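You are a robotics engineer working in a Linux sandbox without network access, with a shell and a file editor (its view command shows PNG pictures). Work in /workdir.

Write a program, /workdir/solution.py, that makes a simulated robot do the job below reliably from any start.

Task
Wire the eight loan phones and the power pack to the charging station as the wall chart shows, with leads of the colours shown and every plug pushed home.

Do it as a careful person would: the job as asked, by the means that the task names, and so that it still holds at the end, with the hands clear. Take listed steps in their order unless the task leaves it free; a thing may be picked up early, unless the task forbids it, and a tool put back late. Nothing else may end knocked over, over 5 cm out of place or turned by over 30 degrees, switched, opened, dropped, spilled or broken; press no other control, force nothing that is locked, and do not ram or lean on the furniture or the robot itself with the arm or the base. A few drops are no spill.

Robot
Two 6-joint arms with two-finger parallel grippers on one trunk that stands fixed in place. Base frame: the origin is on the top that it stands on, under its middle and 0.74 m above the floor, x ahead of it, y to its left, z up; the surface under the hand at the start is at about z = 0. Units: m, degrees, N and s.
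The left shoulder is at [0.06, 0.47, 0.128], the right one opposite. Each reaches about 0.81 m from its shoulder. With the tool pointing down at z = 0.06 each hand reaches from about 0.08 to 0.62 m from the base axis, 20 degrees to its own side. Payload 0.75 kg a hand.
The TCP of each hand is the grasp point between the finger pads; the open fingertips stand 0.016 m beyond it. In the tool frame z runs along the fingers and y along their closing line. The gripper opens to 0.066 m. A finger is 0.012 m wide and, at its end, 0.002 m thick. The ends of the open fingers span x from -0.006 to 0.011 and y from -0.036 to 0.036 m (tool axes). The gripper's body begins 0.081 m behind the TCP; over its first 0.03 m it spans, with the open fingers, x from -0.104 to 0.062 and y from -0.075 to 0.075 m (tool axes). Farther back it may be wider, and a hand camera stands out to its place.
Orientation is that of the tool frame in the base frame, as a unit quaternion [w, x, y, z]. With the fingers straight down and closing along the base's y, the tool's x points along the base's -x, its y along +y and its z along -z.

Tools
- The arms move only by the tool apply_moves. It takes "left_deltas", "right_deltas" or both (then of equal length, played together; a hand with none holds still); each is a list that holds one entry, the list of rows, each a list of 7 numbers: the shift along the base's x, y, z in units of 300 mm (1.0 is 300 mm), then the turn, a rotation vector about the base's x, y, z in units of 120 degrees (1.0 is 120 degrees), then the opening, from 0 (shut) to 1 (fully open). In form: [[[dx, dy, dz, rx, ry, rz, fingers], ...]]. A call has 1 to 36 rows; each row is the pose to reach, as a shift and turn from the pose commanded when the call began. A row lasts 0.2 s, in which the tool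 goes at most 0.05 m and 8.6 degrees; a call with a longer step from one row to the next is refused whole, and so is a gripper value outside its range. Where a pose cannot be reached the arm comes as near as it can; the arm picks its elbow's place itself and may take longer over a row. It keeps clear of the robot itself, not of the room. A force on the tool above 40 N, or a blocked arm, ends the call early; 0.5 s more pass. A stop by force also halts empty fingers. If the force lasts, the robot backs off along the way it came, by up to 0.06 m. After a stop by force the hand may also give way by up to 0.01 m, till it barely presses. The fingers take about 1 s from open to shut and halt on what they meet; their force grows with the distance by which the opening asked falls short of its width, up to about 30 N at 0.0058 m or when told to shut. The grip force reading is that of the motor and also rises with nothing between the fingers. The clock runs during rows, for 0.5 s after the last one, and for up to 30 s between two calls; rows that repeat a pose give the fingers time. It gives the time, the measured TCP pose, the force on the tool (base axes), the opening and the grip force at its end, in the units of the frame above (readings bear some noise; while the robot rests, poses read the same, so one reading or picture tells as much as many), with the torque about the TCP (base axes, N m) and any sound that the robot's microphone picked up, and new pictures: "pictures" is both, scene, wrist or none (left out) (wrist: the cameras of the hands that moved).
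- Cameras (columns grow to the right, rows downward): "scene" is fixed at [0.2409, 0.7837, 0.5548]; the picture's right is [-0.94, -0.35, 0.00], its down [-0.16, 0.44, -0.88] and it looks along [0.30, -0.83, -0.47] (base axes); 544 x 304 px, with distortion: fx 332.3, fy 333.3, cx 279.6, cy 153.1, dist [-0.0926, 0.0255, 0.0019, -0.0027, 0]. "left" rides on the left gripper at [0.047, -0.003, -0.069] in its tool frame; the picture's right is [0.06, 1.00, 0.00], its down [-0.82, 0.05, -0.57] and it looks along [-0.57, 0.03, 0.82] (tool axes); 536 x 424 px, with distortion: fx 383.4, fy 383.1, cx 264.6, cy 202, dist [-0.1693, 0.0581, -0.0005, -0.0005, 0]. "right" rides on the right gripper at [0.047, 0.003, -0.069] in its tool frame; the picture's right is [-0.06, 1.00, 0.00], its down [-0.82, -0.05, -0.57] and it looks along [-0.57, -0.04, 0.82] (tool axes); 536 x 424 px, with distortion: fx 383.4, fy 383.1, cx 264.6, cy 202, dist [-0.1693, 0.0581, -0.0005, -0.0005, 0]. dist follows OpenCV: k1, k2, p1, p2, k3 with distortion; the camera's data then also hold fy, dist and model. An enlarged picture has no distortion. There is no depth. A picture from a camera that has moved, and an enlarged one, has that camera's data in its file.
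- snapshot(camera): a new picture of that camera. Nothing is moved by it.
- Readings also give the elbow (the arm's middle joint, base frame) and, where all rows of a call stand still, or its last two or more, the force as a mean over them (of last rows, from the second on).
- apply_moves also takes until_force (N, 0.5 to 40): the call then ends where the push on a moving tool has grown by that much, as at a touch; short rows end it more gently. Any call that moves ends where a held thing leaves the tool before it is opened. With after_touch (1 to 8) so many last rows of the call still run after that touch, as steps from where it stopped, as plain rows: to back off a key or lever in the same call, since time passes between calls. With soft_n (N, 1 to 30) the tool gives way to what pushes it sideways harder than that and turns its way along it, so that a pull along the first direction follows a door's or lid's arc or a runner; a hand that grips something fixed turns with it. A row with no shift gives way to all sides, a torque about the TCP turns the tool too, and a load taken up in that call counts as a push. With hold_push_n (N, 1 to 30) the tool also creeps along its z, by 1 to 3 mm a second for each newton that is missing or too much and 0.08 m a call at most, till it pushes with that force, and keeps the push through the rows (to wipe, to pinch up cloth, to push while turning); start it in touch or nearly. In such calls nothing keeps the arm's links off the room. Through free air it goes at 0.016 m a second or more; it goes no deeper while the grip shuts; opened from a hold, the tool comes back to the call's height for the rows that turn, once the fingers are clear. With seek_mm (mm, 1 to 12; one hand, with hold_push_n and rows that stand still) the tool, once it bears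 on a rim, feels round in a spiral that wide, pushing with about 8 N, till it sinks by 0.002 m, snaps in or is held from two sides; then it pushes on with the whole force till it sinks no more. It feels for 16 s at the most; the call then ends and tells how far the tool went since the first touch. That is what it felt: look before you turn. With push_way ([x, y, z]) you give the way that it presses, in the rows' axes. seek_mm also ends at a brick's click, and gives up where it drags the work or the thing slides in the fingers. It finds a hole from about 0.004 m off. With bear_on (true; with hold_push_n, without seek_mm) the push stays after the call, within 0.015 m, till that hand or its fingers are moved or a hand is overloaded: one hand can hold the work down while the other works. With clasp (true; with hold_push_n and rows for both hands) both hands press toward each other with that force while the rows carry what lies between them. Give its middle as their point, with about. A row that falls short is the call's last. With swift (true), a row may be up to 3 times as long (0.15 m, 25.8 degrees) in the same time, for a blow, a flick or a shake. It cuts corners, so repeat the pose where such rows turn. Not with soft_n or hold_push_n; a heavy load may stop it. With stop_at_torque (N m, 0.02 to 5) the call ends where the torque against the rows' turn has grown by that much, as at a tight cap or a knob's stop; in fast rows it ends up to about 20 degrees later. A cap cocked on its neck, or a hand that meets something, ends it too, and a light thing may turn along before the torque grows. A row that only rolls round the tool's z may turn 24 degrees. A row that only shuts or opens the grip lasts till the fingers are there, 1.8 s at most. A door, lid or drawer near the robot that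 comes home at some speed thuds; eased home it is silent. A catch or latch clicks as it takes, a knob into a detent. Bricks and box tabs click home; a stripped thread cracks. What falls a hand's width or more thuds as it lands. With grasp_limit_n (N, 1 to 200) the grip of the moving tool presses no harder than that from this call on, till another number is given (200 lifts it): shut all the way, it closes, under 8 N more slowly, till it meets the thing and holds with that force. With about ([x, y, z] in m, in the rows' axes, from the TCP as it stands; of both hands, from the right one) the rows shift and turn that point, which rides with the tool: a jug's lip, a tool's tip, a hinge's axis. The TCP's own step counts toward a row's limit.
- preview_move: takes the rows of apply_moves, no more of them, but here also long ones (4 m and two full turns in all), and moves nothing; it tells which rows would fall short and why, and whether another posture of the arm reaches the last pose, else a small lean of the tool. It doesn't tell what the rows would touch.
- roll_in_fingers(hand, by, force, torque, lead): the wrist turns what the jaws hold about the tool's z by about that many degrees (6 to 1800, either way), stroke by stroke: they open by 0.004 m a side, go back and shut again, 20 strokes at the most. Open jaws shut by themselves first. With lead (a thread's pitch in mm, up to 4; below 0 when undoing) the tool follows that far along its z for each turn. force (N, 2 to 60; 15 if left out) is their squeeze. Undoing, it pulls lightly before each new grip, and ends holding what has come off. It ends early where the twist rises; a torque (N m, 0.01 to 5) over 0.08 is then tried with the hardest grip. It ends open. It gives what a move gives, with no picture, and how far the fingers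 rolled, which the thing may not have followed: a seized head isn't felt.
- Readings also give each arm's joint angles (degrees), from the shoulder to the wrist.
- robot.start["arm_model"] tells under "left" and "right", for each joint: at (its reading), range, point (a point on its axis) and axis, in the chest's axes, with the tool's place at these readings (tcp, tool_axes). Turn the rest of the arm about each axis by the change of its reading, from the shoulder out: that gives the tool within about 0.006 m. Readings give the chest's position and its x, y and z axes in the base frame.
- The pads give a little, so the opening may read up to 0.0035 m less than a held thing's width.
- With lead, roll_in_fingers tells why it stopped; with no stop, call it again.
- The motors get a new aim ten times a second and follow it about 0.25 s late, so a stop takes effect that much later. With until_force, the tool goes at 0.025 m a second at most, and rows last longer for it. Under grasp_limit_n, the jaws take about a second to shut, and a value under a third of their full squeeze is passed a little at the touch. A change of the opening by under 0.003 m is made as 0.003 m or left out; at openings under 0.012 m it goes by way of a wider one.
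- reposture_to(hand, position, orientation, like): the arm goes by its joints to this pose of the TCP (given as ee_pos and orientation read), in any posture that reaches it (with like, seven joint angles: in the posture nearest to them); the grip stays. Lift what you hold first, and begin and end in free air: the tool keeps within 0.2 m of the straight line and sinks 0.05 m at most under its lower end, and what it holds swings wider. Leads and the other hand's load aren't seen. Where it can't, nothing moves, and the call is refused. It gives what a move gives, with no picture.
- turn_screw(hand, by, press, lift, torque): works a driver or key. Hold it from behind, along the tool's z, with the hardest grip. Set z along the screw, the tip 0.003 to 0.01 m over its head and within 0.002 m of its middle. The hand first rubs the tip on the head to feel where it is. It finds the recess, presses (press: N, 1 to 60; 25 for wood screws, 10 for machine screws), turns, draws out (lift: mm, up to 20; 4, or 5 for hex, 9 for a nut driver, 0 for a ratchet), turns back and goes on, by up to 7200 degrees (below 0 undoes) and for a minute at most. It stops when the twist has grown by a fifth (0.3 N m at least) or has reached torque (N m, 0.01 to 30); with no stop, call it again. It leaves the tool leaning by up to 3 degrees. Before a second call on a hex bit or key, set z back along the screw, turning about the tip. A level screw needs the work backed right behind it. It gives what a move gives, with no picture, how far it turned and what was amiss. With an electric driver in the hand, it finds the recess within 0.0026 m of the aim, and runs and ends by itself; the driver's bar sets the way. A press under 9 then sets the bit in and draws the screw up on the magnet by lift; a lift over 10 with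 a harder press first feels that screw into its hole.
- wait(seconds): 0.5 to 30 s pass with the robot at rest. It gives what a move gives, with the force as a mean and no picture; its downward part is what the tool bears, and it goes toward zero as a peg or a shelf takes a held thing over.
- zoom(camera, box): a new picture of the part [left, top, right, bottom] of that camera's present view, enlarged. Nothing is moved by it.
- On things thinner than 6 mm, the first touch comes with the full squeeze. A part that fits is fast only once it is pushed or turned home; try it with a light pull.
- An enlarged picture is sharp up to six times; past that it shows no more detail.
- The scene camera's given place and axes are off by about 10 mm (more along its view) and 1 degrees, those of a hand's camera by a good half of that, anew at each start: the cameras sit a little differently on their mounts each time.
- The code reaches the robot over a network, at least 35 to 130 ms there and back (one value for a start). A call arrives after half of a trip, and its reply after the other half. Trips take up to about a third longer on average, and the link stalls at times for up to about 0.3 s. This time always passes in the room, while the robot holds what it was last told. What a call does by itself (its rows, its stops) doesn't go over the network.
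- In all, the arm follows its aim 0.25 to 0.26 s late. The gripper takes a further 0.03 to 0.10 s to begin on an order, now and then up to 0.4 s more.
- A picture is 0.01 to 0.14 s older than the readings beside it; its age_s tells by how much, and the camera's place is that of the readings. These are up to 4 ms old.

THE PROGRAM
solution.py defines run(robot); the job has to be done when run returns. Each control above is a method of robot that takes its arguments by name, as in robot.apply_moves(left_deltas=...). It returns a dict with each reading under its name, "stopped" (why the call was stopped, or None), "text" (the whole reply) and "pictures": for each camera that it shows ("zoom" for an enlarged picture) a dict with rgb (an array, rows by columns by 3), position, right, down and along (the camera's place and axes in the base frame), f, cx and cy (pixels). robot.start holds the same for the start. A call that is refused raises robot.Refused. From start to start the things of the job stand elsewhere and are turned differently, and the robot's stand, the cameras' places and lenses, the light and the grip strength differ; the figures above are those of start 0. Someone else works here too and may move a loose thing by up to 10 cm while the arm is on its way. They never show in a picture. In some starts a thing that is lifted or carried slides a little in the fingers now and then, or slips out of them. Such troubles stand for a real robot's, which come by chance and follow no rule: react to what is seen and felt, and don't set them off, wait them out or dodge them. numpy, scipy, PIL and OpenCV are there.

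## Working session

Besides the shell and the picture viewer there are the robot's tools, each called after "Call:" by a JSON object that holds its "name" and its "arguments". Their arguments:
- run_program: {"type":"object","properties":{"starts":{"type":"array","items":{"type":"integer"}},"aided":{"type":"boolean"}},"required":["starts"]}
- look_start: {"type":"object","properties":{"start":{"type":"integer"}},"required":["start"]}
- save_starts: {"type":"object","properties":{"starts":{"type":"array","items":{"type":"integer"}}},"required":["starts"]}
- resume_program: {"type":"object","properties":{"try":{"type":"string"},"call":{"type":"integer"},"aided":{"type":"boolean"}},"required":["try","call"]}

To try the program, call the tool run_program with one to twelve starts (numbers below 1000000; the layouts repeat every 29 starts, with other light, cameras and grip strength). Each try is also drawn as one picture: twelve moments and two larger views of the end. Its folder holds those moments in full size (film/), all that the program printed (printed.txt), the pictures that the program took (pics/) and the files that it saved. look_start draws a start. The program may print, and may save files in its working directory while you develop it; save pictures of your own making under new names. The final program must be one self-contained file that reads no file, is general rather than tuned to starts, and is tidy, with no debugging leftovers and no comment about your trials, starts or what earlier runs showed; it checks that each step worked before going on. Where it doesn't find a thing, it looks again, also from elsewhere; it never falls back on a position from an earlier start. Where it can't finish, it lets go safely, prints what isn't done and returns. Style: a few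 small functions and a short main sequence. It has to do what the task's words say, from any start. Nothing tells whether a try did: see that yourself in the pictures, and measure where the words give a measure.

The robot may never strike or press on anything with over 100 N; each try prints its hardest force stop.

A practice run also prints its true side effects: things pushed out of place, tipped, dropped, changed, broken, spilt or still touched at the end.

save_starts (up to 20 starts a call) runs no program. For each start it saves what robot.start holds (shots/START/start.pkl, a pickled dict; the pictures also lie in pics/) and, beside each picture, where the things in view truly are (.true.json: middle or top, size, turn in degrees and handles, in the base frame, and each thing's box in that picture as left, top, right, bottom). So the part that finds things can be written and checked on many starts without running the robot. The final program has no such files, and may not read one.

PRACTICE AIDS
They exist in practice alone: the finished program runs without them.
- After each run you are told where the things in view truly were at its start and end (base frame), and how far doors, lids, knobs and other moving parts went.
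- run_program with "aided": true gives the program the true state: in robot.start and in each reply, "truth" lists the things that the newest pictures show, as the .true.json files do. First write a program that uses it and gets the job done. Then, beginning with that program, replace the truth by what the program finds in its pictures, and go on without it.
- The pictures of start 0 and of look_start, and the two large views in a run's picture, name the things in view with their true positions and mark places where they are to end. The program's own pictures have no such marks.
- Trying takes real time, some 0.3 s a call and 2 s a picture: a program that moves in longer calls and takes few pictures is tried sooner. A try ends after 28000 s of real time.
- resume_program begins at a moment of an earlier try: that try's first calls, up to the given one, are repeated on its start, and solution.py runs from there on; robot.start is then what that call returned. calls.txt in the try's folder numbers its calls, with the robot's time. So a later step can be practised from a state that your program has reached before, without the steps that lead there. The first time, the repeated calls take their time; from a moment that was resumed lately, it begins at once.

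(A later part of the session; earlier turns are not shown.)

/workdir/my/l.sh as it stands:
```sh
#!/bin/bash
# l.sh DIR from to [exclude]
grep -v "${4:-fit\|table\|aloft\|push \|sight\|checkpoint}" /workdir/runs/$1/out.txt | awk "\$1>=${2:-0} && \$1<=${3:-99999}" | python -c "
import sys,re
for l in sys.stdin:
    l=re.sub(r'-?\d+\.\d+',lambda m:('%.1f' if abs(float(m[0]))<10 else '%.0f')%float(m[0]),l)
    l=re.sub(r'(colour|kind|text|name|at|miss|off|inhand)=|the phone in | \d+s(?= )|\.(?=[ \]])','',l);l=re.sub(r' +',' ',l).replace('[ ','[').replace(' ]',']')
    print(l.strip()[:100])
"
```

Call:
{"name": "run_program", "arguments": {"starts": [7,22,2,10,11,12,13,14,15,17,18,19]}}

```text
start 7: the program ran to its end; ended at 1099 s after 664 calls; force stops 4, the hardest at 46 N; side effects: none; picture: runs/035_start7/film.png
truly, at the start (base frame, m): white lead middle [0.106, 0.316, 0.002]; wide plug middle [0.196, 0.356, 0.004], turned -74.0 degrees; narrow plug middle [0.198, 0.313, 0.004], turned -77.0 degrees; red lead middle [0.133, 0.251, 0.002]; wide plug middle [0.224, 0.275, 0.004], turned -86.0 degrees; narrow plug middle [0.227, 0.239, 0.004], turned -88.0 degrees; white lead middle [0.155, 0.188, 0.002]; wide plug middle [0.249, 0.203, 0.004], turned -93.0 degrees; narrow plug middle [0.247, 0.163, 0.004], turned -93.0 degrees; red lead middle [0.169, 0.174, 0.005]; wide plug middle [0.26, 0.156, 0.011], turned -115.0 degrees; narrow plug middle [0.254, 0.137, 0.004], turned -102.0 degrees; red lead middle [0.201, 0.1, 0.002]; wide plug middle [0.295, 0.081, 0.004], turned -112.0 degrees; narrow plug middle [0.278, 0.045, 0.004], turned -113.0 degrees; white lead middle [0.167, -0.03, 0.002]
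truly, at the end (base frame, m): white lead middle [0.286, 0.273, 0.023]; wide plug middle [0.339, 0.321, 0.028], turned -92.0 degrees; narrow plug middle [0.387, 0.25, 0.067], turned -92.0 degrees; red lead middle [0.284, 0.111, 0.037]; wide plug middle [0.33, 0.049, 0.028], turned -92.0 degrees; narrow plug middle [0.383, 0.115, 0.067], turned -92.0 degrees; white lead middle [0.286, -0.073, 0.032]; wide plug middle [0.324, -0.155, 0.028], turned -92.0 degrees; narrow plug middle [0.378, -0.021, 0.067], turned -92.0 degrees; red lead middle [0.278, 0.071, 0.022]; wide plug middle [0.333, 0.117, 0.028], turned -92.0 degrees; narrow plug middle [0.38, 0.047, 0.067], turned -92.0 degrees; red lead middle [0.292, 0.27, 0.038]; wide plug middle [0.335, 0.185, 0.028], turned -94.0 degrees; narrow plug middle [0.389, 0.318, 0.067], turned -91.0 degrees; white lead middle [0.282, 0.206, 0.022]
All leads are wired and their plugs are home.
real 2066 cpu 78

start 22: the program ran to its end; ended at 982 s after 526 calls; force stops 0; side effects: cs red lead a is still touched; picture: runs/035_start22/film.png
truly, at the start (base frame, m): white lead middle [0.117, 0.304, 0.002]; wide plug middle [0.205, 0.339, 0.004], turned -80.0 degrees; red lead middle [0.11, 0.189, 0.002]; wide plug middle [0.199, 0.221, 0.004], turned -82.0 degrees; white lead middle [0.068, 0.08, 0.003]; wide plug middle [0.162, 0.094, 0.004], turned -94.0 degrees; red lead middle [0.133, 0.049, 0.002]; wide plug middle [0.226, 0.07, 0.004], turned -90.0 degrees; red lead middle [0.129, -0.017, 0.002]; white lead middle [0.133, -0.102, 0.002]; wide plug middle [0.226, -0.082, 0.004], turned -90.0 degrees; white lead middle [0.111, -0.18, 0.002]; wide plug middle [0.203, -0.158, 0.004],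 turned -89.0 degrees; red lead middle [0.111, -0.249, 0.002]; wide plug middle [0.206, -0.237, 0.004], turned -95.0 degrees; black lead middle [0.056, -0.327, 0.002]
truly, at the end (base frame, m): white lead middle [0.206, 0.208, 0.023]; wide plug middle [0.256, 0.259, 0.028], turned -89.0 degrees; narrow plug middle [0.308, 0.192, 0.067], turned -88.0 degrees; red lead middle [0.208, -0.004, 0.027]; white lead middle [0.208, 0.139, 0.022]; wide plug middle [0.258, 0.191, 0.028], turned -88.0 degrees; red lead middle [0.084, 0.105, 0.009]; wide plug middle [0.064, 0.011, 0.044], turned 134.0 degrees; narrow plug middle [-0.011, 0.064, 0.004], turned 135.0 degrees; red lead middle [0.212, 0.204, 0.038]; narrow plug middle [0.306, 0.259, 0.067], turned -88.0 degrees; white lead middle [-0.077, -0.178, 0.003]; wide plug middle [0.021, -0.17, 0.006], turned -99.0 degrees; white lead middle [-0.005, -0.124, 0.003]; wide plug middle [0.088, -0.109, 0.006], turned -96.0 degrees; wide plug middle [0.206, -0.237, 0.004], turned -95.0 degrees
too many troubles
real 1560 cpu 81

start 2: the program ran to its end; ended at 1027 s after 613 calls; force stops 3, the hardest at 40 N; side effects: none; picture: runs/035_start2/film.png
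truly, at the start (base frame, m): white lead middle [0.277, 0.353, 0.002]; wide plug middle [0.369, 0.377, 0.004], turned -87.0 degrees; narrow plug middle [0.371, 0.337, 0.004], turned -87.0 degrees; red lead middle [0.246, 0.266, 0.002]; wide plug middle [0.341, 0.272, 0.004], turned -99.0 degrees; narrow plug middle [0.334, 0.233, 0.004], turned -99.0 degrees; white lead middle [0.286, 0.169, 0.002]; wide plug middle [0.377, 0.195, 0.004], turned -86.0 degrees; narrow plug middle [0.379, 0.155, 0.004], turned -86.0 degrees; red lead middle [0.288, 0.095, 0.002]; wide plug middle [0.38, 0.116, 0.004], turned -90.0 degrees; narrow plug middle [0.38, 0.076, 0.004], turned -90.0 degrees; red lead middle [0.267, 0.02, 0.002]; wide plug middle [0.36, 0.04, 0.004], turned -90.0 degrees; narrow plug middle [0.359, 0.0, 0.004], turned -90.0 degrees; white lead middle [0.285, -0.051, 0.002]
truly, at the end (base frame, m): white lead middle [0.364, 0.263, 0.023]; wide plug middle [0.413, 0.316, 0.028], turned -88.0 degrees; narrow plug middle [0.467, 0.251, 0.067], turned -87.0 degrees; red lead middle [0.374, 0.061, 0.023]; wide plug middle [0.424, 0.113, 0.028], turned -88.0 degrees; narrow plug middle [0.477, 0.047, 0.067], turned -87.0 degrees; white lead middle [0.368, 0.196, 0.022]; wide plug middle [0.417, 0.248, 0.028], turned -87.0 degrees; narrow plug middle [0.471, 0.183, 0.067], turned -87.0 degrees; red lead middle [0.385, -0.079, 0.023]; wide plug middle [0.431, -0.024, 0.028], turned -87.0 degrees; narrow plug middle [0.485, -0.089, 0.067], turned -87.0 degrees; red lead middle [0.37, 0.261, 0.038]; wide plug middle [0.421, 0.18, 0.028], turned -87.0 degrees; narrow plug middle [0.463, 0.318, 0.067], turned -87.0 degrees; white lead middle [0.386, -0.143, 0.023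]
All leads are wired and their plugs are home.
real 1824 cpu 73

start 10: the program ran to its end; ended at 886 s after 545 calls; force stops 1, the hardest at 40 N; side effects: none; picture: runs/035_start10/film.png
truly, at the start (base frame, m): white lead middle [0.228, 0.267, 0.002]; wide plug middle [0.318, 0.296, 0.004], turned -84.0 degrees; narrow plug middle [0.322, 0.256, 0.004], turned -84.0 degrees; red lead middle [0.195, 0.204, 0.002]; wide plug middle [0.289, 0.218, 0.004], turned -94.0 degrees; narrow plug middle [0.286, 0.178, 0.004], turned -94.0 degrees; white lead middle [0.238, 0.117, 0.002]; wide plug middle [0.329, 0.146, 0.004], turned -85.0 degrees; narrow plug middle [0.332, 0.106, 0.004], turned -85.0 degrees; red lead middle [0.233, 0.049, 0.002]; wide plug middle [0.326, 0.07, 0.004], turned -90.0 degrees; narrow plug middle [0.326, 0.03, 0.004], turned -90.0 degrees; red lead middle [0.217, -0.031, 0.002]; wide plug middle [0.31, -0.01, 0.004], turned -90.0 degrees; narrow plug middle [0.31, -0.05, 0.004], turned -90.0 degrees; white lead middle [0.243, -0.104, 0.002]
truly, at the end (base frame, m): white lead middle [0.357, 0.218, 0.022]; wide plug middle [0.41, 0.267, 0.028], turned -92.0 degrees; narrow plug middle [0.458, 0.197, 0.067], turned -92.0 degrees; red lead middle [0.349, 0.015, 0.022]; wide plug middle [0.403, 0.063, 0.028], turned -92.0 degrees; narrow plug middle [0.45, -0.007, 0.067], turned -92.0 degrees; white lead middle [0.354, 0.152, 0.022]; wide plug middle [0.408, 0.199, 0.028], turned -92.0 degrees; narrow plug middle [0.455, 0.129, 0.067], turned -92.0 degrees; red lead middle [0.354, 0.058, 0.037]; wide plug middle [0.401, -0.005, 0.028], turned -92.0 degrees; narrow plug middle [0.453, 0.062, 0.067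], turned -92.0 degrees; red lead middle [0.362, 0.217, 0.038]; wide plug middle [0.404, 0.132, 0.028], turned -94.0 degrees; narrow plug middle [0.46, 0.264, 0.067], turned -91.0 degrees; white lead middle [0.343, -0.188, 0.023]
All leads are wired and their plugs are home.
real 1690 cpu 63

start 11: the program ran to its end; ended at 949 s after 593 calls; force stops 1, the hardest at 40 N; side effects: cs white lead a is still touched; picture: runs/035_start11/film.png
truly, at the start (base frame, m): white lead middle [0.23, 0.376, 0.002]; wide plug middle [0.322, 0.349, 0.004], turned -119.0 degrees; narrow plug middle [0.302, 0.314, 0.004], turned -119.0 degrees; red lead middle [0.221, 0.242, 0.004]; wide plug middle [0.313, 0.273, 0.004], turned -82.0 degrees; narrow plug middle [0.313, 0.235, 0.004], turned -86.0 degrees; white lead middle [0.217, 0.19, 0.004]; wide plug middle [0.307, 0.196, 0.005], turned -101.0 degrees; narrow plug middle [0.309, 0.154, 0.004], turned -101.0 degrees; red lead middle [0.217, 0.103, 0.002]; wide plug middle [0.311, 0.118, 0.004], turned -94.0 degrees; narrow plug middle [0.308, 0.078, 0.004], turned -94.0 degrees; red lead middle [0.227, 0.016, 0.002]; wide plug middle [0.319, 0.044, 0.004], turned -86.0 degrees; narrow plug middle [0.321, 0.004, 0.004], turned -86.0 degrees; white lead middle [0.212, -0.064, 0.002]
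truly, at the end (base frame, m): white lead middle [0.33, 0.268, 0.023]; wide plug middle [0.385, 0.316, 0.028], turned -93.0 degrees; red lead middle [0.317, 0.059, 0.027]; wide plug middle [0.376, 0.112, 0.028], turned -93.0 degrees; narrow plug middle [0.423, 0.043, 0.067], turned -93.0 degrees; white lead middle [0.326, 0.203, 0.022]; wide plug middle [0.382, 0.248, 0.028], turned -93.0 degrees; narrow plug middle [0.428, 0.179, 0.067], turned -93.0 degrees; red lead middle [0.079, 0.126, 0.003]; wide plug middle [0.169, 0.136, 0.006], turned -105.0 degrees; narrow plug middle [0.172, 0.089, 0.004], turned -96.0 degrees; red lead middle [0.337, 0.266, 0.038]; wide plug middle [0.378, 0.181, 0.028], turned -94.0 degrees; narrow plug middle [0.435, 0.313, 0.067], turned -92.0 degrees; white lead middle [0.219, -0.048, 0.011]; wide plug middle [0.313, -0.048, 0.034], turned -99.0 degrees
too many troubles
real 1451 cpu 96

start 12: the program ran to its end; ended at 922 s after 559 calls; force stops 3, the hardest at 40 N; side effects: none; picture: runs/035_start12/film.png
truly, at the start (base frame, m): white lead middle [0.225, 0.305, 0.002]; wide plug middle [0.315, 0.335, 0.004], turned -84.0 degrees; narrow plug middle [0.319, 0.295, 0.004], turned -84.0 degrees; red lead middle [0.229, 0.174, 0.002]; wide plug middle [0.314, 0.224, 0.004], turned -69.0 degrees; narrow plug middle [0.318, 0.19, 0.004], turned -68.0 degrees; white lead middle [0.238, 0.133, 0.004]; wide plug middle [0.335, 0.144, 0.004], turned -93.0 degrees; narrow plug middle [0.326, 0.106, 0.004], turned -91.0 degrees; red lead middle [0.211, 0.044, 0.002]; wide plug middle [0.303, 0.069, 0.004], turned -87.0 degrees; narrow plug middle [0.304, 0.029, 0.004], turned -87.0 degrees;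 red lead middle [0.233, -0.027, 0.002]; wide plug middle [0.326, -0.006, 0.004], turned -90.0 degrees; narrow plug middle [0.326, -0.046, 0.004], turned -90.0 degrees; white lead middle [0.234, -0.109, 0.002]
truly, at the end (base frame, m): white lead middle [0.323, 0.216, 0.023]; wide plug middle [0.377, 0.264, 0.028], turned -93.0 degrees; narrow plug middle [0.424, 0.193, 0.067], turned -93.0 degrees; red lead middle [0.314, 0.012, 0.022]; wide plug middle [0.368, 0.06, 0.028], turned -93.0 degrees; narrow plug middle [0.415, -0.011, 0.067], turned -92.0 degrees; white lead middle [0.32, 0.149, 0.022]; wide plug middle [0.374, 0.196, 0.028], turned -93.0 degrees; narrow plug middle [0.421, 0.126, 0.067], turned -93.0 degrees; red lead middle [0.32, 0.056, 0.036]; wide plug middle [0.365, -0.008, 0.028], turned -93.0 degrees; narrow plug middle [0.418, 0.058, 0.067], turned -93.0 degrees; red lead middle [0.329, 0.213, 0.038]; wide plug middle [0.371, 0.128, 0.028], turned -93.0 degrees; narrow plug middle [0.427, 0.261, 0.067], turned -92.0 degrees; white lead middle [0.314, -0.128, 0.038]
All leads are wired and their plugs are home.
real 1782 cpu 64

start 13: the program ran to its end; ended at 2983 s after 2200 calls; force stops 6, the hardest at 40 N; side effects: none; picture: runs/035_start13/film.png
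truly, at the start (base frame, m): white lead middle [0.295, 0.368, 0.002]; wide plug middle [0.39, 0.375, 0.004], turned -98.0 degrees; narrow plug middle [0.384, 0.336, 0.004], turned -98.0 degrees; red lead middle [0.3, 0.243, 0.002]; wide plug middle [0.388, 0.28, 0.004], turned -79.0 degrees; narrow plug middle [0.395, 0.241, 0.004], turned -79.0 degrees; white lead middle [0.253, 0.147, 0.002]; wide plug middle [0.328, 0.205, 0.004], turned -64.0 degrees; narrow plug middle [0.345, 0.169, 0.004], turned -64.0 degrees; red lead middle [0.296, 0.092, 0.002]; wide plug middle [0.388, 0.117, 0.004], turned -87.0 degrees; narrow plug middle [0.39, 0.077, 0.004], turned -87.0 degrees; red lead middle [0.319, 0.011, 0.002]; wide plug middle [0.406, 0.041, 0.004], turned -78.0 degrees; narrow plug middle [0.415, 0.002, 0.004], turned -78.0 degrees; white lead middle [0.234, -0.032, 0.002]
truly, at the end (base frame, m): white lead middle [0.388, 0.254, 0.023]; wide plug middle [0.44, 0.305, 0.028], turned -90.0 degrees; narrow plug middle [0.491, 0.238, 0.067], turned -89.0 degrees; red lead middle [0.393, 0.051, 0.022]; wide plug middle [0.444, 0.102, 0.028], turned -89.0 degrees; narrow plug middle [0.495, 0.035, 0.067], turned -89.0 degrees; white lead middle [0.39, 0.186, 0.022]; wide plug middle [0.44, 0.237, 0.028], turned -88.0 degrees; narrow plug middle [0.493, 0.171, 0.067], turned -90.0 degrees; red lead middle [0.397, 0.094, 0.035]; wide plug middle [0.445, 0.034, 0.028], turned -89.0 degrees; narrow plug middle [0.494, 0.103, 0.067], turned -89.0 degrees; red lead middle [0.395, 0.25, 0.038]; wide plug middle [0.443, 0.17, 0.028], turned -89.0 degrees; narrow plug middle [0.49, 0.305, 0.067], turned -88.0 degrees; white lead middle [0.397, -0.158, 0.025]
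too many troubles
real 5311 cpu 256

start 14: the program ran to its end; ended at 914 s after 567 calls; force stops 1, the hardest at 40 N; side effects: none; picture: runs/035_start14/film.png
truly, at the start (base frame, m): white lead middle [0.265, 0.375, 0.002]; wide plug middle [0.359, 0.38, 0.004], turned -100.0 degrees; narrow plug middle [0.353, 0.34, 0.004], turned -100.0 degrees; red lead middle [0.246, 0.244, 0.003]; wide plug middle [0.338, 0.277, 0.004], turned -78.0 degrees; narrow plug middle [0.335, 0.247, 0.004], turned -73.0 degrees; white lead middle [0.239, 0.197, 0.003]; wide plug middle [0.333, 0.195, 0.004], turned -102.0 degrees; narrow plug middle [0.327, 0.162, 0.004], turned -100.0 degrees; red lead middle [0.276, 0.097, 0.002]; wide plug middle [0.368, 0.124, 0.004], turned -86.0 degrees; narrow plug middle [0.37, 0.084, 0.004], turned -86.0 degrees; red lead middle [0.276, 0.012, 0.002]; wide plug middle [0.364, 0.048, 0.004], turned -80.0 degrees; narrow plug middle [0.371, 0.009, 0.004], turned -80.0 degrees; white lead middle [0.256, -0.056, 0.002]
truly, at the end (base frame, m): white lead middle [0.356, 0.261, 0.023]; wide plug middle [0.407, 0.312, 0.028], turned -88.0 degrees; narrow plug middle [0.459, 0.246, 0.067], turned -88.0 degrees; white lead middle [0.102, 0.121, 0.011]; wide plug middle [0.162, 0.167, 0.005], turned 165.0 degrees; narrow plug middle [0.165, 0.2, 0.006], turned 131.0 degrees; narrow plug middle [0.466, 0.042, 0.067], turned -88.0 degrees; red lead middle [0.362, 0.258, 0.039]; wide plug middle [0.411, 0.177, 0.028], turned -90.0 degrees; narrow plug middle [0.457, 0.314, 0.067], turned -88.0 degrees; white lead middle [0.357, 0.194, 0.023]; wide plug middle [0.408, 0.244, 0.028], turned -88.0 degrees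; narrow plug middle [0.462, 0.179, 0.067], turned -88.0 degrees; red lead middle [0.269, -0.201, 0.003]; wide plug middle [0.362, -0.187, 0.004], turned -89.0 degrees; narrow plug middle [0.36, -0.203, 0.004], turned -80.0 degrees
too many troubles
real 1557 cpu 98

start 15: the program ran to its end; ended at 919 s after 548 calls; force stops 0; side effects: none; picture: runs/035_start15/film.png
truly, at the start (base frame, m): white lead middle [0.228, 0.263, 0.002]; wide plug middle [0.31, 0.31, 0.004], turned -72.0 degrees; narrow plug middle [0.322, 0.272, 0.004], turned -73.0 degrees; red lead middle [0.172, 0.23, 0.003]; wide plug middle [0.266, 0.207, 0.005], turned -112.0 degrees; narrow plug middle [0.249, 0.181, 0.004], turned -110.0 degrees; white lead middle [0.215, 0.139, 0.002]; wide plug middle [0.31, 0.146, 0.004], turned -99.0 degrees; narrow plug middle [0.304, 0.106, 0.004], turned -99.0 degrees; red lead middle [0.233, 0.049, 0.002]; wide plug middle [0.326, 0.07, 0.004], turned -90.0 degrees; narrow plug middle [0.326, 0.03, 0.004], turned -90.0 degrees; red lead middle [0.211, -0.036, 0.002]; wide plug middle [0.302, -0.008, 0.004], turned -86.0 degrees; narrow plug middle [0.305, -0.048, 0.004], turned -86.0 degrees; white lead middle [0.228, -0.105, 0.002]
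truly, at the end (base frame, m): white lead middle [0.311, 0.219, 0.023]; wide plug middle [0.361, 0.27, 0.028], turned -91.0 degrees; narrow plug middle [0.415, 0.203, 0.067], turned -88.0 degrees; red lead middle [0.321, 0.057, 0.036]; wide plug middle [0.371, -0.002, 0.028], turned -89.0 degrees; narrow plug middle [0.419, 0.067, 0.067], turned -88.0 degrees; white lead middle [0.314, 0.149, 0.022]; wide plug middle [0.363, 0.201, 0.028], turned -87.0 degrees; narrow plug middle [0.417, 0.134, 0.067], turned -88.0 degrees; red lead middle [0.318, 0.014, 0.022]; wide plug middle [0.369, 0.066, 0.028], turned -89.0 degrees; narrow plug middle [0.421, -0.001, 0.067], turned -88.0 degrees; red lead middle [0.318, 0.215, 0.038]; wide plug middle [0.367, 0.134, 0.028], turned -88.0 degrees; narrow plug middle [0.413, 0.27, 0.067], turned -88.0 degrees; white lead middle [0.329, -0.126, 0.038]
All leads are wired and their plugs are home.
real 1756 cpu 61

start 17: the program ran to its end; ended at 1287 s after 794 calls; force stops 3, the hardest at 40 N; side effects: cs black lead a is still touched; picture: runs/035_start17/film.png
truly, at the start (base frame, m): white lead middle [0.185, 0.298, 0.002]; narrow plug middle [0.271, 0.259, 0.004], turned -102.0 degrees; red lead middle [0.106, 0.18, 0.002]; wide plug middle [0.198, 0.207, 0.004], turned -86.0 degrees; narrow plug middle [0.2, 0.168, 0.004], turned -86.0 degrees; white lead middle [0.203, 0.136, 0.002]; wide plug middle [0.296, 0.158, 0.004], turned -89.0 degrees; narrow plug middle [0.295, 0.118, 0.004], turned -90.0 degrees; red lead middle [0.163, 0.049, 0.002]; wide plug middle [0.255, 0.072, 0.004], turned -88.0 degrees; narrow plug middle [0.256, 0.032, 0.004], turned -88.0 degrees; red lead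 middle [0.195, -0.031, 0.002]; wide plug middle [0.286, -0.002, 0.004], turned -84.0 degrees; narrow plug middle [0.29, -0.042, 0.004], turned -84.0 degrees; white lead middle [0.183, -0.102, 0.002]; wide plug middle [0.276, -0.082, 0.004], turned -90.0 degrees
truly, at the end (base frame, m): white lead middle [0.275, 0.21, 0.023]; wide plug middle [0.327, 0.259, 0.028], turned -92.0 degrees; red lead middle [0.273, 0.007, 0.023]; wide plug middle [0.325, 0.055, 0.028], turned -91.0 degrees; white lead middle [0.275, 0.141, 0.022]; wide plug middle [0.327, 0.191, 0.028], turned -91.0 degrees; narrow plug middle [0.376, 0.122, 0.067], turned -91.0 degrees; red lead middle [0.278, 0.049, 0.036]; wide plug middle [0.325, -0.013, 0.028], turned -91.0 degrees; narrow plug middle [0.376, 0.054, 0.067], turned -91.0 degrees; red lead middle [0.281, 0.206, 0.038]; wide plug middle [0.326, 0.123, 0.028], turned -91.0 degrees; white lead middle [0.272, -0.197, 0.023]; wide plug middle [0.323, -0.149, 0.028], turned -91.0 degrees; white lead middle [0.278, -0.134, 0.037]; wide plug middle [0.323, -0.217, 0.028], turned -91.0 degrees
too many troubles
real 2165 cpu 87

start 18: the program ran to its end; ended at 1392 s after 901 calls; force stops 9, the hardest at 40 N; side effects: none; picture: runs/035_start18/film.png
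truly, at the start (base frame, m): white lead middle [0.292, 0.392, 0.002]; wide plug middle [0.385, 0.373, 0.004], turned -114.0 degrees; narrow plug middle [0.368, 0.337, 0.004], turned -114.0 degrees; red lead middle [0.311, 0.321, 0.002]; wide plug middle [0.4, 0.286, 0.004], turned -124.0 degrees; narrow plug middle [0.377, 0.253, 0.004], turned -124.0 degrees; white lead middle [0.274, 0.188, 0.002]; wide plug middle [0.366, 0.211, 0.004], turned -88.0 degrees; narrow plug middle [0.367, 0.171, 0.004], turned -88.0 degrees; red lead middle [0.312, 0.128, 0.002]; wide plug middle [0.407, 0.127, 0.004], turned -103.0 degrees; narrow plug middle [0.398, 0.088, 0.004], turned -103.0 degrees; red lead middle [0.269, 0.047, 0.002]; wide plug middle [0.364, 0.043, 0.004], turned -104.0 degrees; narrow plug middle [0.354, 0.005, 0.004], turned -104.0 degrees; white lead middle [0.298, -0.057, 0.004]
truly, at the end (base frame, m): white lead middle [0.386, 0.266, 0.023]; wide plug middle [0.439, 0.316, 0.028], turned -90.0 degrees; narrow plug middle [0.489, 0.248, 0.067], turned -90.0 degrees; red lead middle [0.385, 0.065, 0.022]; wide plug middle [0.439, 0.113, 0.028], turned -90.0 degrees; narrow plug middle [0.489, 0.045, 0.067], turned -90.0 degrees; white lead middle [0.387, 0.199, 0.022]; wide plug middle [0.439, 0.248, 0.028], turned -89.0 degrees; narrow plug middle [0.489, 0.18, 0.067], turned -90.0 degrees; red lead middle [0.391, 0.105, 0.037]; wide plug middle [0.439, 0.045, 0.028], turned -90.0 degrees; narrow plug middle [0.489, 0.112, 0.067], turned -90.0 degrees; red lead middle [0.393, 0.263, 0.038]; wide plug middle [0.439, 0.181, 0.028], turned -90.0 degrees; narrow plug middle [0.489, 0.316, 0.067], turned -89.0 degrees; white lead middle [0.405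, -0.079, 0.039]
All leads are wired and their plugs are home.
real 2661 cpu 115

start 19: the program ran to its end; ended at 1052 s after 616 calls; force stops 3, the hardest at 40 N; side effects: none; picture: runs/035_start19/film.png
truly, at the start (base frame, m): white lead middle [0.12, 0.292, 0.002]; wide plug middle [0.203, 0.339, 0.004], turned -73.0 degrees; narrow plug middle [0.214, 0.3, 0.004], turned -73.0 degrees; red lead middle [0.238, 0.288, 0.002]; wide plug middle [0.314, 0.349, 0.004], turned -80.0 degrees; narrow plug middle [0.321, 0.31, 0.004], turned -80.0 degrees; white lead middle [0.203, 0.196, 0.002]; wide plug middle [0.295, 0.22, 0.004], turned -88.0 degrees; narrow plug middle [0.296, 0.18, 0.004], turned -88.0 degrees; red lead middle [0.146, 0.088, 0.002]; wide plug middle [0.236, 0.127, 0.004], turned -77.0 degrees; narrow plug middle [0.238, 0.087, 0.004], turned -77.0 degrees; red lead middle [0.167, 0.036, 0.003]; wide plug middle [0.26, 0.05, 0.004], turned -95.0 degrees; narrow plug middle [0.259, 0.009, 0.004], turned -92.0 degrees; white lead middle [0.147, -0.048, 0.002]
truly, at the end (base frame, m): white lead middle [0.308, 0.194, 0.022]; wide plug middle [0.36, 0.244, 0.028], turned -90.0 degrees; narrow plug middle [0.41, 0.175, 0.067], turned -90.0 degrees; red lead middle [0.318, 0.033, 0.025]; wide plug middle [0.359, 0.108, 0.028], turned -90.0 degrees; narrow plug middle [0.409, 0.04, 0.067], turned -91.0 degrees; white lead middle [0.309, 0.261, 0.022]; wide plug middle [0.361, 0.311, 0.028], turned -90.0 degrees; narrow plug middle [0.41, 0.243, 0.067], turned -90.0 degrees; red lead middle [0.311, 0.101, 0.036]; wide plug middle [0.359, 0.04, 0.028], turned -91.0 degrees; narrow plug middle [0.409, 0.107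, 0.067], turned -90.0 degrees; red lead middle [0.315, 0.259, 0.037]; wide plug middle [0.36, 0.176, 0.028], turned -91.0 degrees; narrow plug middle [0.411, 0.311, 0.067], turned -90.0 degrees; white lead middle [0.306, -0.145, 0.023]
All leads are wired and their plugs are home.
real 1985 cpu 72
```

```bash
cd /workdir/my; cat > s.sh <<'E'
#!/bin/bash
for d in /workdir/runs/$1*; do echo -n "== $(basename $d | sed 's/.*start//'): "; grep "${2:-TROUBLE\|pop\|REGRIP\|RESEAT\|UNPLUG\|thud}" $d/out.txt | sed 's/ [0-9]*s / /; s/TROUBLE //; s/\([0-9]\)\.[0-9]*/\1/g; s/  */ /g; s/colour=//; s/kind=//; s/text=//; s/name=//; s/the phone in //; s/reply heard: //; s/ plug lies where one was seen//; s/the plug had to be laid down again/relay/; s/a move was cut short/cut/; s/the plug has shifted in the fingers/shifted/; s/the plug did not go into/not in/' | cut -c1-${3:-45} | head -${4:-40} | tr '\n' ';'; echo; done
E
bash s.sh 035
```

```text
== 10: 
== 11: 211 too high for the right arm;283 too high for the right arm;314 too high for the right arm;345 too high for the right arm;376 too high for the right arm;407 too high for the right arm;438 too high for the right arm;469 too high for the right arm;500 too high for the right arm;531 too high for the right arm;562 too high for the right arm;593 too high for the right arm;
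== 12: 
== 13: 447 shifted;478 UNPLUG port 8;485 pop;589 UNPLUG port 8;595 pop;699 UNPLUG port 8;705 pop;782 RESEAT port 3;788 pop;857 RESEAT bay 8;864 pop;958 UNPLUG port 8;964 pop;1061 UNPLUG port 8;1068 pop;1164 UNPLUG port 8;1170 pop;1241 RESEAT bay 8;1248 pop;1342 UNPLUG port 8;1348 pop;1445 UNPLUG port 8;1451 pop;1547 UNPLUG port 8;1553 pop;1656 UNPLUG port 8;1662 pop;1759 UNPLUG port 8;1765 pop;1836 RESEAT bay 8;1842 the fingers missed the plug;1860 RESEAT bay 8;1867 pop;1958 no black;1984 REGRIP;2000 no black;2025 no black;2050 no black;2075 no black;2100 no black;
== 14: 94 shifted;319 cut;359 no red;383 no red;406 no red;429 no red;452 no red;475 no red;498 no red;521 no red;544 no red;567 no red;
== 15: 
== 17: 451 too high for the right arm;483 too high for the right arm;514 too high for the right arm;545 too high for the right arm;576 too high for the right arm;607 too high for the right arm;638 too high for the right arm;669 too high for the right arm;700 too high for the right arm;731 too high for the right arm;762 too high for the right arm;794 too high for the right arm;
== 18: 264 cut;459 something is in the fingers' way;483 REGRIP;503 something is in the fingers' way;526 cut;550 REGRIP;591 UNPLUG port 8;597 pop;821 RESEAT port 8;828 pop;
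== 19: 123 REGRIP;139 REGRIP;178 shifted;
== 2: 229 REGRIP;455 no black;494 shifted;
== 22: 70 REGRIP;156 REGRIP;319 cut;321 thud;346 no red;372 no red;400 no red;407 cut;432 no red;439 cut;463 no red;470 cut;495 no red;502 cut;526 no red;
== 7: 105 REGRIP;110 cut;378 cut;416 cut;418 reply the left wrist leant on something, ;500 REGRIP;516 REGRIP;
```

```bash
cd /workdir/my; X="fit\|table\|push \|checkpoint\|first\|peck\|snap\|SEATED\|sight"; bash l.sh 035_start11 195 216 "$X" | tr '\n' ';'; echo; bash l.sh 035_start11 275 288 "$X"| tr '\n' ';'; echo; bash l.sh 035_start17 440 455 "$X"| tr '\n' ';'; echo; echo; for s in 7 14 18 22 2 13 12 19 10; do echo -n "$s: "; grep "reply" ../runs/035_start$s/out.txt | grep -v "text=heard: \(snap\|pop\)$" | sed 's/ [0-9]*s reply text=/ /; s/the force on the tool passed its limit at//; s/(the readings.*//; s/stopped in row/r/; s/ hand)//' | cut -c1-170 | tr '\n' ';'; echo; done; for x in "13 447" "14 94" "19 178" "2 494"; do set -- $x; bash l.sh 035_start$1 $(($2-12)) $2 "table\|first\|down\|aloft" | grep -v "fit.*share=0.[0-2]" | tr '\n' ';'; echo; done
```

```text
208 lies [-68 -77 4.3 -0.2 1.1 11] pitch=22 arm=right crowding=0.0;209 down [0.0 0.6 0.1 -0.1 -0.2 0.4];210 grasp width=15 [3.1 0 0.8] lean=23;210 PARK white wide [-200 -345 4.4 0 0 4.6] cost=544 awkward=0;211 TROUBLE too high for the right arm;
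280 lies [-66 -78 4.4 -0.2 1.1 11] pitch=22 arm=right crowding=0.0;281 down [0.7 -0.9 0.1 -0.4 -0.1 0.2];282 grasp width=15 [3.6 0 0.5] lean=23;282 PARK white wide [-200 -345 4.4 0 0 4.6] cost=536 awkward=0;283 TROUBLE too high for the right arm;
448 lies [-154 -210 5.2 0.4 -0.6 -4.2] pitch=22 arm=right crowding=3.3;449 down [0.3 -0.2 1.9 0.3 -0.1 0.1];450 grasp width=9.4 [3.4 0 2.7] lean=22;451 TROUBLE too high for the right arm;

7: 110 175s    reply text=r 4 (left:  46 N ;112 177s    reply text=r 4 (left:  46 N ;269 458s    reply text=heard: snap | r 4 (left:  40 N ;378 659s    reply text=left hand out of reach, approached as far as the arm can: row 10 (row 10: the arm would meet the robot's body; short by 0.019 m and 3.0 degrees) | ;379 663s    reply text=the left wrist leant on something, up to 6 N | hardest press of base, trunk or arm so far: 35 N;380 665s    reply text=hardest press of base, trunk or arm so far: 35 N;381 666s    reply text=hardest press of base, trunk or arm so far: 35 N;382 667s    reply text=hardest press of base, trunk or arm so far: 35 N;383 668s    reply text=hardest press of base, trunk or arm so far: 35 N;384 669s    reply text=hardest press of base, trunk or arm so far: 35 N;385 671s    reply text=hardest press of base, trunk or arm so far: 35 N;386 672s    reply text=hardest press of base, trunk or arm so far: 35 N;387 673s    reply text=hardest press of base, trunk or arm so far: 35 N;388 677s    reply text=hardest press of base, trunk or arm so far: 35 N;389 679s    reply text=hardest press of base, trunk or arm so far: 35 N;391 680s    reply text=hardest press of base, trunk or arm so far: 35 N;393 683s    reply text=hardest press of base, trunk or arm so far: 35 N;395 686s    reply text=hardest press of base, trunk or arm so far: 35 N;396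 687s    reply text=hardest press of base, trunk or arm so far: 35 N;397 689s    reply text=hardest press of base, trunk or arm so far: 35 N;399 691s    reply text=hardest press of base, trunk or arm so far: 35 N;401 693s    reply text=hardest press of base, trunk or arm so far: 35 N;403 695s    reply text=hardest press of base, trunk or arm so far: 35 N;404 697s    reply text=hardest press of base, trunk or arm so far: 35 N;406 700s    reply text=hardest press of base, trunk or arm so far: 35 N;407 704s    reply text=hardest press of base, trunk or arm so far: 35 N;408 707s    reply text=hardest press of base, trunk or arm so far: 35 N;409 710s    reply text=hardest press of base, trunk or arm so far: 35 N;411 714s    reply text=hardest press of base, trunk or arm so far: 35 N;412 714s    reply text=hardest press of base, trunk or arm so far: 35 N;413 716s    reply text=hardest press of base, trunk or arm so far: 35 N;414 720s    reply text=hardest press of base, trunk or arm so far: 35 N;415 723s    reply text=hardest press of base, trunk or arm so far: 35 N;416 726s    reply text=left hand out of reach, approached as far as the arm can: row 13 (row 13: the arm would meet the robot's body; short by 0.011 m and 5.0 degrees) | ;417 727s    reply text=the left wrist leant on something, up to 42 N | hardest press of base, trunk or arm so far: 40 N | r 2 (left:  40 N ;418 728s    reply text=the left wrist leant on something, up to 5 N | heard: thud | hardest press of base, trunk or arm so far: 40 N;419 729s    reply text=hardest press of base, trunk or arm so far: 40 N;420 730s    reply text=hardest press of base, trunk or arm so far: 40 N;421 731s    reply text=hardest press of base, trunk or arm so far: 40 N;422 734s    reply text=hardest press of base, trunk or arm so far: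 40 N;423 738s    reply text=hardest press of base, trunk or arm so far: 40 N;424 740s    reply text=hardest press of base, trunk or arm so far: 40 N;426 742s    reply text=hardest press of base, trunk or arm so far: 40 N;428 744s    reply text=hardest press of base, trunk or arm so far: 40 N;430 747s    reply text=hardest press of base, trunk or arm so far: 40 N;431 748s    reply text=hardest press of base, trunk or arm so far: 40 N;432 750s    reply text=hardest press of base, trunk or arm so far: 40 N;434 752s    reply text=hardest press of base, trunk or arm so far: 40 N;436 754s    reply text=hardest press of base, trunk or arm so far: 40 N;438 756s    reply text=hardest press of base, trunk or arm so far: 40 N;439 758s    reply text=hardest press of base, trunk or arm so far: 40 N;441 762s    reply text=hardest press of base, trunk or arm so far: 40 N;443 766s    reply text=hardest press of base, trunk or arm so far: 40 N;444 767s    reply text=hardest press of base, trunk or arm so far: 40 N;445 768s    reply text=hardest press of base, trunk or arm so far: 40 N;446 776s    reply text=hardest press of base, trunk or arm so far: 40 N;447 778s    reply text=hardest press of base, trunk or arm so far: 40 N;448 781s    reply text=hardest press of base, trunk or arm so far: 40 N;449 783s    reply text=hardest press of base, trunk or arm so far: 40 N;450 784s    reply text=hardest press of base, trunk or arm so far: 40 N;452 787s    reply text=hardest press of base, trunk or arm so far: 40 N;453 789s    reply text=hardest press of base, trunk or arm so far: 40 N;454 790s    reply text=hardest press of base, trunk or arm so far: 40 N;455 791s    reply text=hardest press of base, trunk or arm so far: 40 N;457 794s    reply text=hardest press of base, trunk or arm so far: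 40 N;458 796s    reply text=heard: snap | hardest press of base, trunk or arm so far: 40 N;459 797s    reply text=hardest press of base, trunk or arm so far: 40 N;460 798s    reply text=hardest press of base, trunk or arm so far: 40 N;461 799s    reply text=hardest press of base, trunk or arm so far: 40 N;462 800s    reply text=hardest press of base, trunk or arm so far: 40 N;463 803s    reply text=hardest press of base, trunk or arm so far: 40 N;465 807s    reply text=hardest press of base, trunk or arm so far: 40 N;467 812s    reply text=hardest press of base, trunk or arm so far: 40 N;468 812s    reply text=hardest press of base, trunk or arm so far: 40 N;469 816s    reply text=hardest press of base, trunk or arm so far: 40 N;470 817s    reply text=hardest press of base, trunk or arm so far: 40 N;472 820s    reply text=hardest press of base, trunk or arm so far: 40 N;473 822s    reply text=hardest press of base, trunk or arm so far: 40 N;474 824s    reply text=heard: snap | hardest press of base, trunk or arm so far: 40 N;475 824s    reply text=hardest press of base, trunk or arm so far: 40 N;476 825s    reply text=hardest press of base, trunk or arm so far: 40 N;477 827s    reply text=hardest press of base, trunk or arm so far: 40 N;478 828s    reply text=hardest press of base, trunk or arm so far: 40 N;479 830s    reply text=hardest press of base, trunk or arm so far: 40 N;481 834s    reply text=hardest press of base, trunk or arm so far: 40 N;483 838s    reply text=hardest press of base, trunk or arm so far: 40 N;484 839s    reply text=hardest press of base, trunk or arm so far: 40 N;485 841s    reply text=hardest press of base, trunk or arm so far: 40 N;486 849s    reply text=hardest press of base, trunk or arm so far: 40 N;487 852s    reply text=hardest press of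 base, trunk or arm so far: 40 N;488 854s    reply text=hardest press of base, trunk or arm so far: 40 N;489 855s    reply text=hardest press of base, trunk or arm so far: 40 N;490 856s    reply text=hardest press of base, trunk or arm so far: 40 N;491 857s    reply text=hardest press of base, trunk or arm so far: 40 N;492 859s    reply text=hardest press of base, trunk or arm so far: 40 N;493 863s    reply text=hardest press of base, trunk or arm so far: 40 N;495 864s    reply text=hardest press of base, trunk or arm so far: 40 N;497 869s    reply text=hardest press of base, trunk or arm so far: 40 N;499 873s    reply text=hardest press of base, trunk or arm so far: 40 N;500 874s    reply text=hardest press of base, trunk or arm so far: 40 N;501 876s    reply text=hardest press of base, trunk or arm so far: 40 N;502 884s    reply text=hardest press of base, trunk or arm so far: 40 N;503 887s    reply text=hardest press of base, trunk or arm so far: 40 N;504 888s    reply text=hardest press of base, trunk or arm so far: 40 N;505 890s    reply text=hardest press of base, trunk or arm so far: 40 N;506 890s    reply text=hardest press of base, trunk or arm so far: 40 N;507 892s    reply text=hardest press of base, trunk or arm so far: 40 N;508 894s    reply text=hardest press of base, trunk or arm so far: 40 N;509 898s    reply text=hardest press of base, trunk or arm so far: 40 N;511 900s    reply text=hardest press of base, trunk or arm so far: 40 N;513 904s    reply text=hardest press of base, trunk or arm so far: 40 N;515 907s    reply text=hardest press of base, trunk or arm so far: 40 N;516 908s    reply text=hardest press of base, trunk or arm so far: 40 N;517 911s    reply text=hardest press of base, trunk or arm so far: 40 N;518 918s    reply text=hardest press of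 base, trunk or arm so far: 40 N;519 921s    reply text=hardest press of base, trunk or arm so far: 40 N;520 923s    reply text=hardest press of base, trunk or arm so far: 40 N;521 924s    reply text=hardest press of base, trunk or arm so far: 40 N;522 924s    reply text=hardest press of base, trunk or arm so far: 40 N;523 926s    reply text=hardest press of base, trunk or arm so far: 40 N;524 928s    reply text=hardest press of base, trunk or arm so far: 40 N;525 930s    reply text=hardest press of base, trunk or arm so far: 40 N;527 932s    reply text=hardest press of base, trunk or arm so far: 40 N;529 936s    reply text=hardest press of base, trunk or arm so far: 40 N;531 941s    reply text=hardest press of base, trunk or arm so far: 40 N;532 942s    reply text=hardest press of base, trunk or arm so far: 40 N;533 943s    reply text=hardest press of base, trunk or arm so far: 40 N;534 951s    reply text=hardest press of base, trunk or arm so far: 40 N;535 954s    reply text=hardest press of base, trunk or arm so far: 40 N;536 956s    reply text=hardest press of base, trunk or arm so far: 40 N;537 958s    reply text=hardest press of base, trunk or arm so far: 40 N;539 961s    reply text=hardest press of base, trunk or arm so far: 40 N;540 962s    reply text=hardest press of base, trunk or arm so far: 40 N;541 964s    reply text=heard: snap | hardest press of base, trunk or arm so far: 40 N;542 965s    reply text=hardest press of base, trunk or arm so far: 40 N;543 967s    reply text=hardest press of base, trunk or arm so far: 40 N;544 968s    reply text=hardest press of base, trunk or arm so far: 40 N;545 969s    reply text=hardest press of base, trunk or arm so far: 40 N;546 972s    reply text=hardest press of base, trunk or arm so far: 40 N;548 977s    reply text=hardest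 press of base, trunk or arm so far: 40 N;550 980s    reply text=hardest press of base, trunk or arm so far: 40 N;551 982s    reply text=hardest press of base, trunk or arm so far: 40 N;552 986s    reply text=hardest press of base, trunk or arm so far: 40 N;553 987s    reply text=hardest press of base, trunk or arm so far: 40 N;555 990s    reply text=hardest press of base, trunk or arm so far: 40 N;556 991s    reply text=heard: snap | hardest press of base, trunk or arm so far: 40 N;557 992s    reply text=hardest press of base, trunk or arm so far: 40 N;558 993s    reply text=hardest press of base, trunk or arm so far: 40 N;559 994s    reply text=hardest press of base, trunk or arm so far: 40 N;560 995s    reply text=hardest press of base, trunk or arm so far: 40 N;561 998s    reply text=hardest press of base, trunk or arm so far: 40 N;563 1002s    reply text=hardest press of base, trunk or arm so far: 40 N;565 1005s    reply text=hardest press of base, trunk or arm so far: 40 N;566 1006s    reply text=hardest press of base, trunk or arm so far: 40 N;567 1007s    reply text=hardest press of base, trunk or arm so far: 40 N;568 1008s    reply text=hardest press of base, trunk or arm so far: 40 N;569 1016s    reply text=hardest press of base, trunk or arm so far: 40 N;570 1017s    reply text=hardest press of base, trunk or arm so far: 40 N;571 1020s    reply text=hardest press of base, trunk or arm so far: 40 N;572 1022s    reply text=hardest press of base, trunk or arm so far: 40 N;573 1023s    reply text=hardest press of base, trunk or arm so far: 40 N;575 1026s    reply text=hardest press of base, trunk or arm so far: 40 N;576 1028s    reply text=heard: snap | hardest press of base, trunk or arm so far: 40 N;577 1029s    reply text=hardest press of base, trunk or arm so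 far: 40 N;578 1030s    reply text=hardest press of base, trunk or arm so far: 40 N;579 1031s    reply text=hardest press of base, trunk or arm so far: 40 N;580 1032s    reply text=hardest press of base, trunk or arm so far: 40 N;581 1035s    reply text=hardest press of base, trunk or arm so far: 40 N;583 1038s    reply text=hardest press of base, trunk or arm so far: 40 N;585 1042s    reply text=hardest press of base, trunk or arm so far: 40 N;587 1045s    reply text=hardest press of base, trunk or arm so far: 40 N;588 1046s    reply text=hardest press of base, trunk or arm so far: 40 N;589 1050s    reply text=hardest press of base, trunk or arm so far: 40 N;590 1051s    reply text=hardest press of base, trunk or arm so far: 40 N;592 1054s    reply text=hardest press of base, trunk or arm so far: 40 N;593 1056s    reply text=hardest press of base, trunk or arm so far: 40 N;594 1057s    reply text=hardest press of base, trunk or arm so far: 40 N;596 1060s    reply text=hardest press of base, trunk or arm so far: 40 N;597 1062s    reply text=heard: snap | hardest press of base, trunk or arm so far: 40 N;598 1062s    reply text=hardest press of base, trunk or arm so far: 40 N;599 1063s    reply text=hardest press of base, trunk or arm so far: 40 N;600 1064s    reply text=hardest press of base, trunk or arm so far: 40 N;601 1067s    reply text=hardest press of base, trunk or arm so far: 40 N;602 1068s    reply text=hardest press of base, trunk or arm so far: 40 N;605 1069s    reply text=hardest press of base, trunk or arm so far: 40 N;608 1071s    reply text=hardest press of base, trunk or arm so far: 40 N;611 1072s    reply text=hardest press of base, trunk or arm so far: 40 N;614 1073s    reply text=hardest press of base, trunk or arm so far: 40 N;617 1075s    reply text=hardest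 press of base, trunk or arm so far: 40 N;620 1076s    reply text=hardest press of base, trunk or arm so far: 40 N;623 1077s    reply text=hardest press of base, trunk or arm so far: 40 N;626 1078s    reply text=hardest press of base, trunk or arm so far: 40 N;629 1080s    reply text=hardest press of base, trunk or arm so far: 40 N;632 1081s    reply text=hardest press of base, trunk or arm so far: 40 N;635 1083s    reply text=hardest press of base, trunk or arm so far: 40 N;638 1084s    reply text=hardest press of base, trunk or arm so far: 40 N;641 1087s    reply text=hardest press of base, trunk or arm so far: 40 N;642 1088s    reply text=hardest press of base, trunk or arm so far: 40 N;643 1090s    reply text=hardest press of base, trunk or arm so far: 40 N;646 1091s    reply text=hardest press of base, trunk or arm so far: 40 N;649 1093s    reply text=hardest press of base, trunk or arm so far: 40 N;652 1094s    reply text=hardest press of base, trunk or arm so far: 40 N;655 1095s    reply text=hardest press of base, trunk or arm so far: 40 N;658 1096s    reply text=hardest press of base, trunk or arm so far: 40 N;661 1098s    reply text=hardest press of base, trunk or arm so far: 40 N;664 1099s    reply text=hardest press of base, trunk or arm so far: 40 N;
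14: 269 449s    reply text=heard: snap | r 4 (left:  40 N ;319 551s    reply text=r 7 (left: the held thing left the tool; the commanded pose is now the measured one;
18: 188 320s    reply text=heard: snap | r 4 (left:  40 N ;203 344s    reply text=r 3 (left:  40 N ;208 352s    reply text=r 5 (left:  40 N ;264 452s    reply text=r 12 (right: the held thing left the tool; the commanded pose is now the measured one;334 590s    reply text=r 5 (left:  40 N ;339 597s    reply text=r 5 (left:  40 N ;425 758s    reply text=r 4 (right:  40 N ;426 759s    reply text=r 4 (right:  40 N ;462 828s    reply text=right hand out of reach, approached as far as the arm can: row 1 (row 1: the arm can't take that pose from this posture; short by 0.0 m and 3.0 deg;506 917s    reply text=right hand out of reach, approached as far as the arm can: row 1 (row 1: the arm can't take that pose from this posture; short by 0.0 m and 3.0 deg;526 947s    reply text=r 11 (right:  40 N ;700 1195s    reply text=heard: snap | r 3 (right:  40 N ;
22: 319 587s    reply text=left hand out of reach, approached as far as the arm can: row 25 (row 25: the arm would meet the robot's body; short by 0.016 m and 3.0 degrees);320 588s    reply text=left hand out of reach, approached as far as the arm can: row 1 (row 1: the arm would meet the robot's body; short by 0.01 m and 1.0 degrees);321 590s    reply text=heard: thud;407 757s    reply text=right hand out of reach, approached as far as the arm can: row 4 (row 4: the arm would meet the robot's body; short by 0.008 m and 5.0 degrees);439 816s    reply text=right hand out of reach, approached as far as the arm can: row 5 (row 5: the arm would meet the robot's body; short by 0.008 m and 6.0 degrees);470 876s    reply text=right hand out of reach, approached as far as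 the arm can: row 4 (row 4: the arm would meet the robot's body; short by 0.005 m and 3.0 degrees);502 936s    reply text=right hand out of reach, approached as far as the arm can: row 5 (row 5: the arm would meet the robot's body; short by 0.004 m and 2.0 degrees);
2: 312 566s    reply text=r 3 (right:  40 N ;313 567s    reply text=heard: snap | r 3 (right:  40 N ;446 823s    reply text=heard: snap | r 3 (right:  40 N ;
13: 257 456s    reply text=heard: snap | r 4 (left:  40 N ;296 539s    reply text=heard: snap | r 5 (left:  40 N ;312 568s    reply text=r 3 (left:  40 N ;335 612s    reply text=r 4 (right:  40 N ;442 816s    reply text=r 3 (right:  40 N ;443 818s    reply text=r 6 (right:  40 N ;
12: 271 466s    reply text=heard: snap | r 3 (right:  40 N ;308 537s    reply text=r 5 (left:  40 N ;313 545s    reply text=r 5 (left:  40 N ;
19: 218 368s    reply text=r 5 (left:  40 N ;259 445s    reply text=r 5 (left:  40 N ;421 761s    reply text=heard: snap | r 4 (right:  40 N ;
10: 233 392s    reply text=heard: snap | r 4 (right:  40 N ;
435 fit white wide share=0.5;435 fit white narrow share=0.9;435 lies [-75 -315 3.6 0.4 1.5 -39] pitch=22 arm=right crowding=20;437 grasp width=12 [1.9 0 -0.0] lean=24;440 fit white narrow share=0.8;440 sight slip=[2.4 -0.2 -1.3 0.1 -3.1 -0.1] port=[0 0.2 0.3] score=0.9;441 peck aside=(0, 0) aim=[-0.4 0.7] [3.3 -2.0 0.7] force=[-21 -20 -4.2];442 reply stopped in row 3 (right hand): the force on the tool passed its limit at 40 N (the reading;442 push F=12 [3.2 -1.4 -1.6] force=[10 12 3.7];443 reply stopped in row 6 (right hand): the force on the tool passed its limit at 40 N (the reading;443 push F=16 [4.5 -1.3 1.0] force=[6.7 8.5 3.1];444 push F=20 [23 -2.7 14] force=[-2.5 6.7 7.5];447 fit white narrow share=0.5;447 sight slip=[-0.9 0.7 -0.9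 -0.0 -4.7 0.1] port=[0 0.4 0.5] score=0.9;447 TROUBLE the plug has shifted in the fingers;
86 fit white wide share=0.9;86 fit white narrow share=0.6;86 lies [-45 339 4.1 -0.0 1.2 -12] pitch=22 arm=left crowding=12;88 grasp width=15 [2.2 0 0.7] lean=23;94 fit white wide share=0.8;94 sight slip=[-0.8 0.0 0.0 0.2 -8.7 -0.3] port=[0 0.4 -0.1] score=0.9;94 TROUBLE the plug has shifted in the fingers;
171 landed [10.0 -24 3.6 0 0 -30] crowding=11;173 fit white wide share=0.5;173 fit white narrow share=0.8;173 lies [-63 102 1.8 5.1 13 -31] pitch=22 arm=left crowding=11;175 grasp width=11 [2.3 0 -0.8] lean=25;178 fit white narrow share=0.8;178 sight slip=[-1.4 0.3 1.7 -0.1 -12 0.3] port=[0 0.4 -0.5] score=0.9;178 TROUBLE the plug has shifted in the fingers;
483 grasp width=9.5 [3.3 0 0.1] lean=25;490 fit black barrel share=0.7;490 sight slip=[-3.5 0.1 1.8 -0.1 1.8 0.1] port=[0 0.1 -0.1] score=0.9;491 peck aside=(0, 0) aim=[-0.4 -0.6] [-1.5 -0.4 -1.6] force=[-22 -13 3.3];494 fit black barrel share=0.7;494 sight slip=[-0.9 -0.2 0.3 -0.2 1.2 -0.5] port=[0 0.1 -0.2] score=1.0;494 TROUBLE the plug has shifted in the fingers;
```

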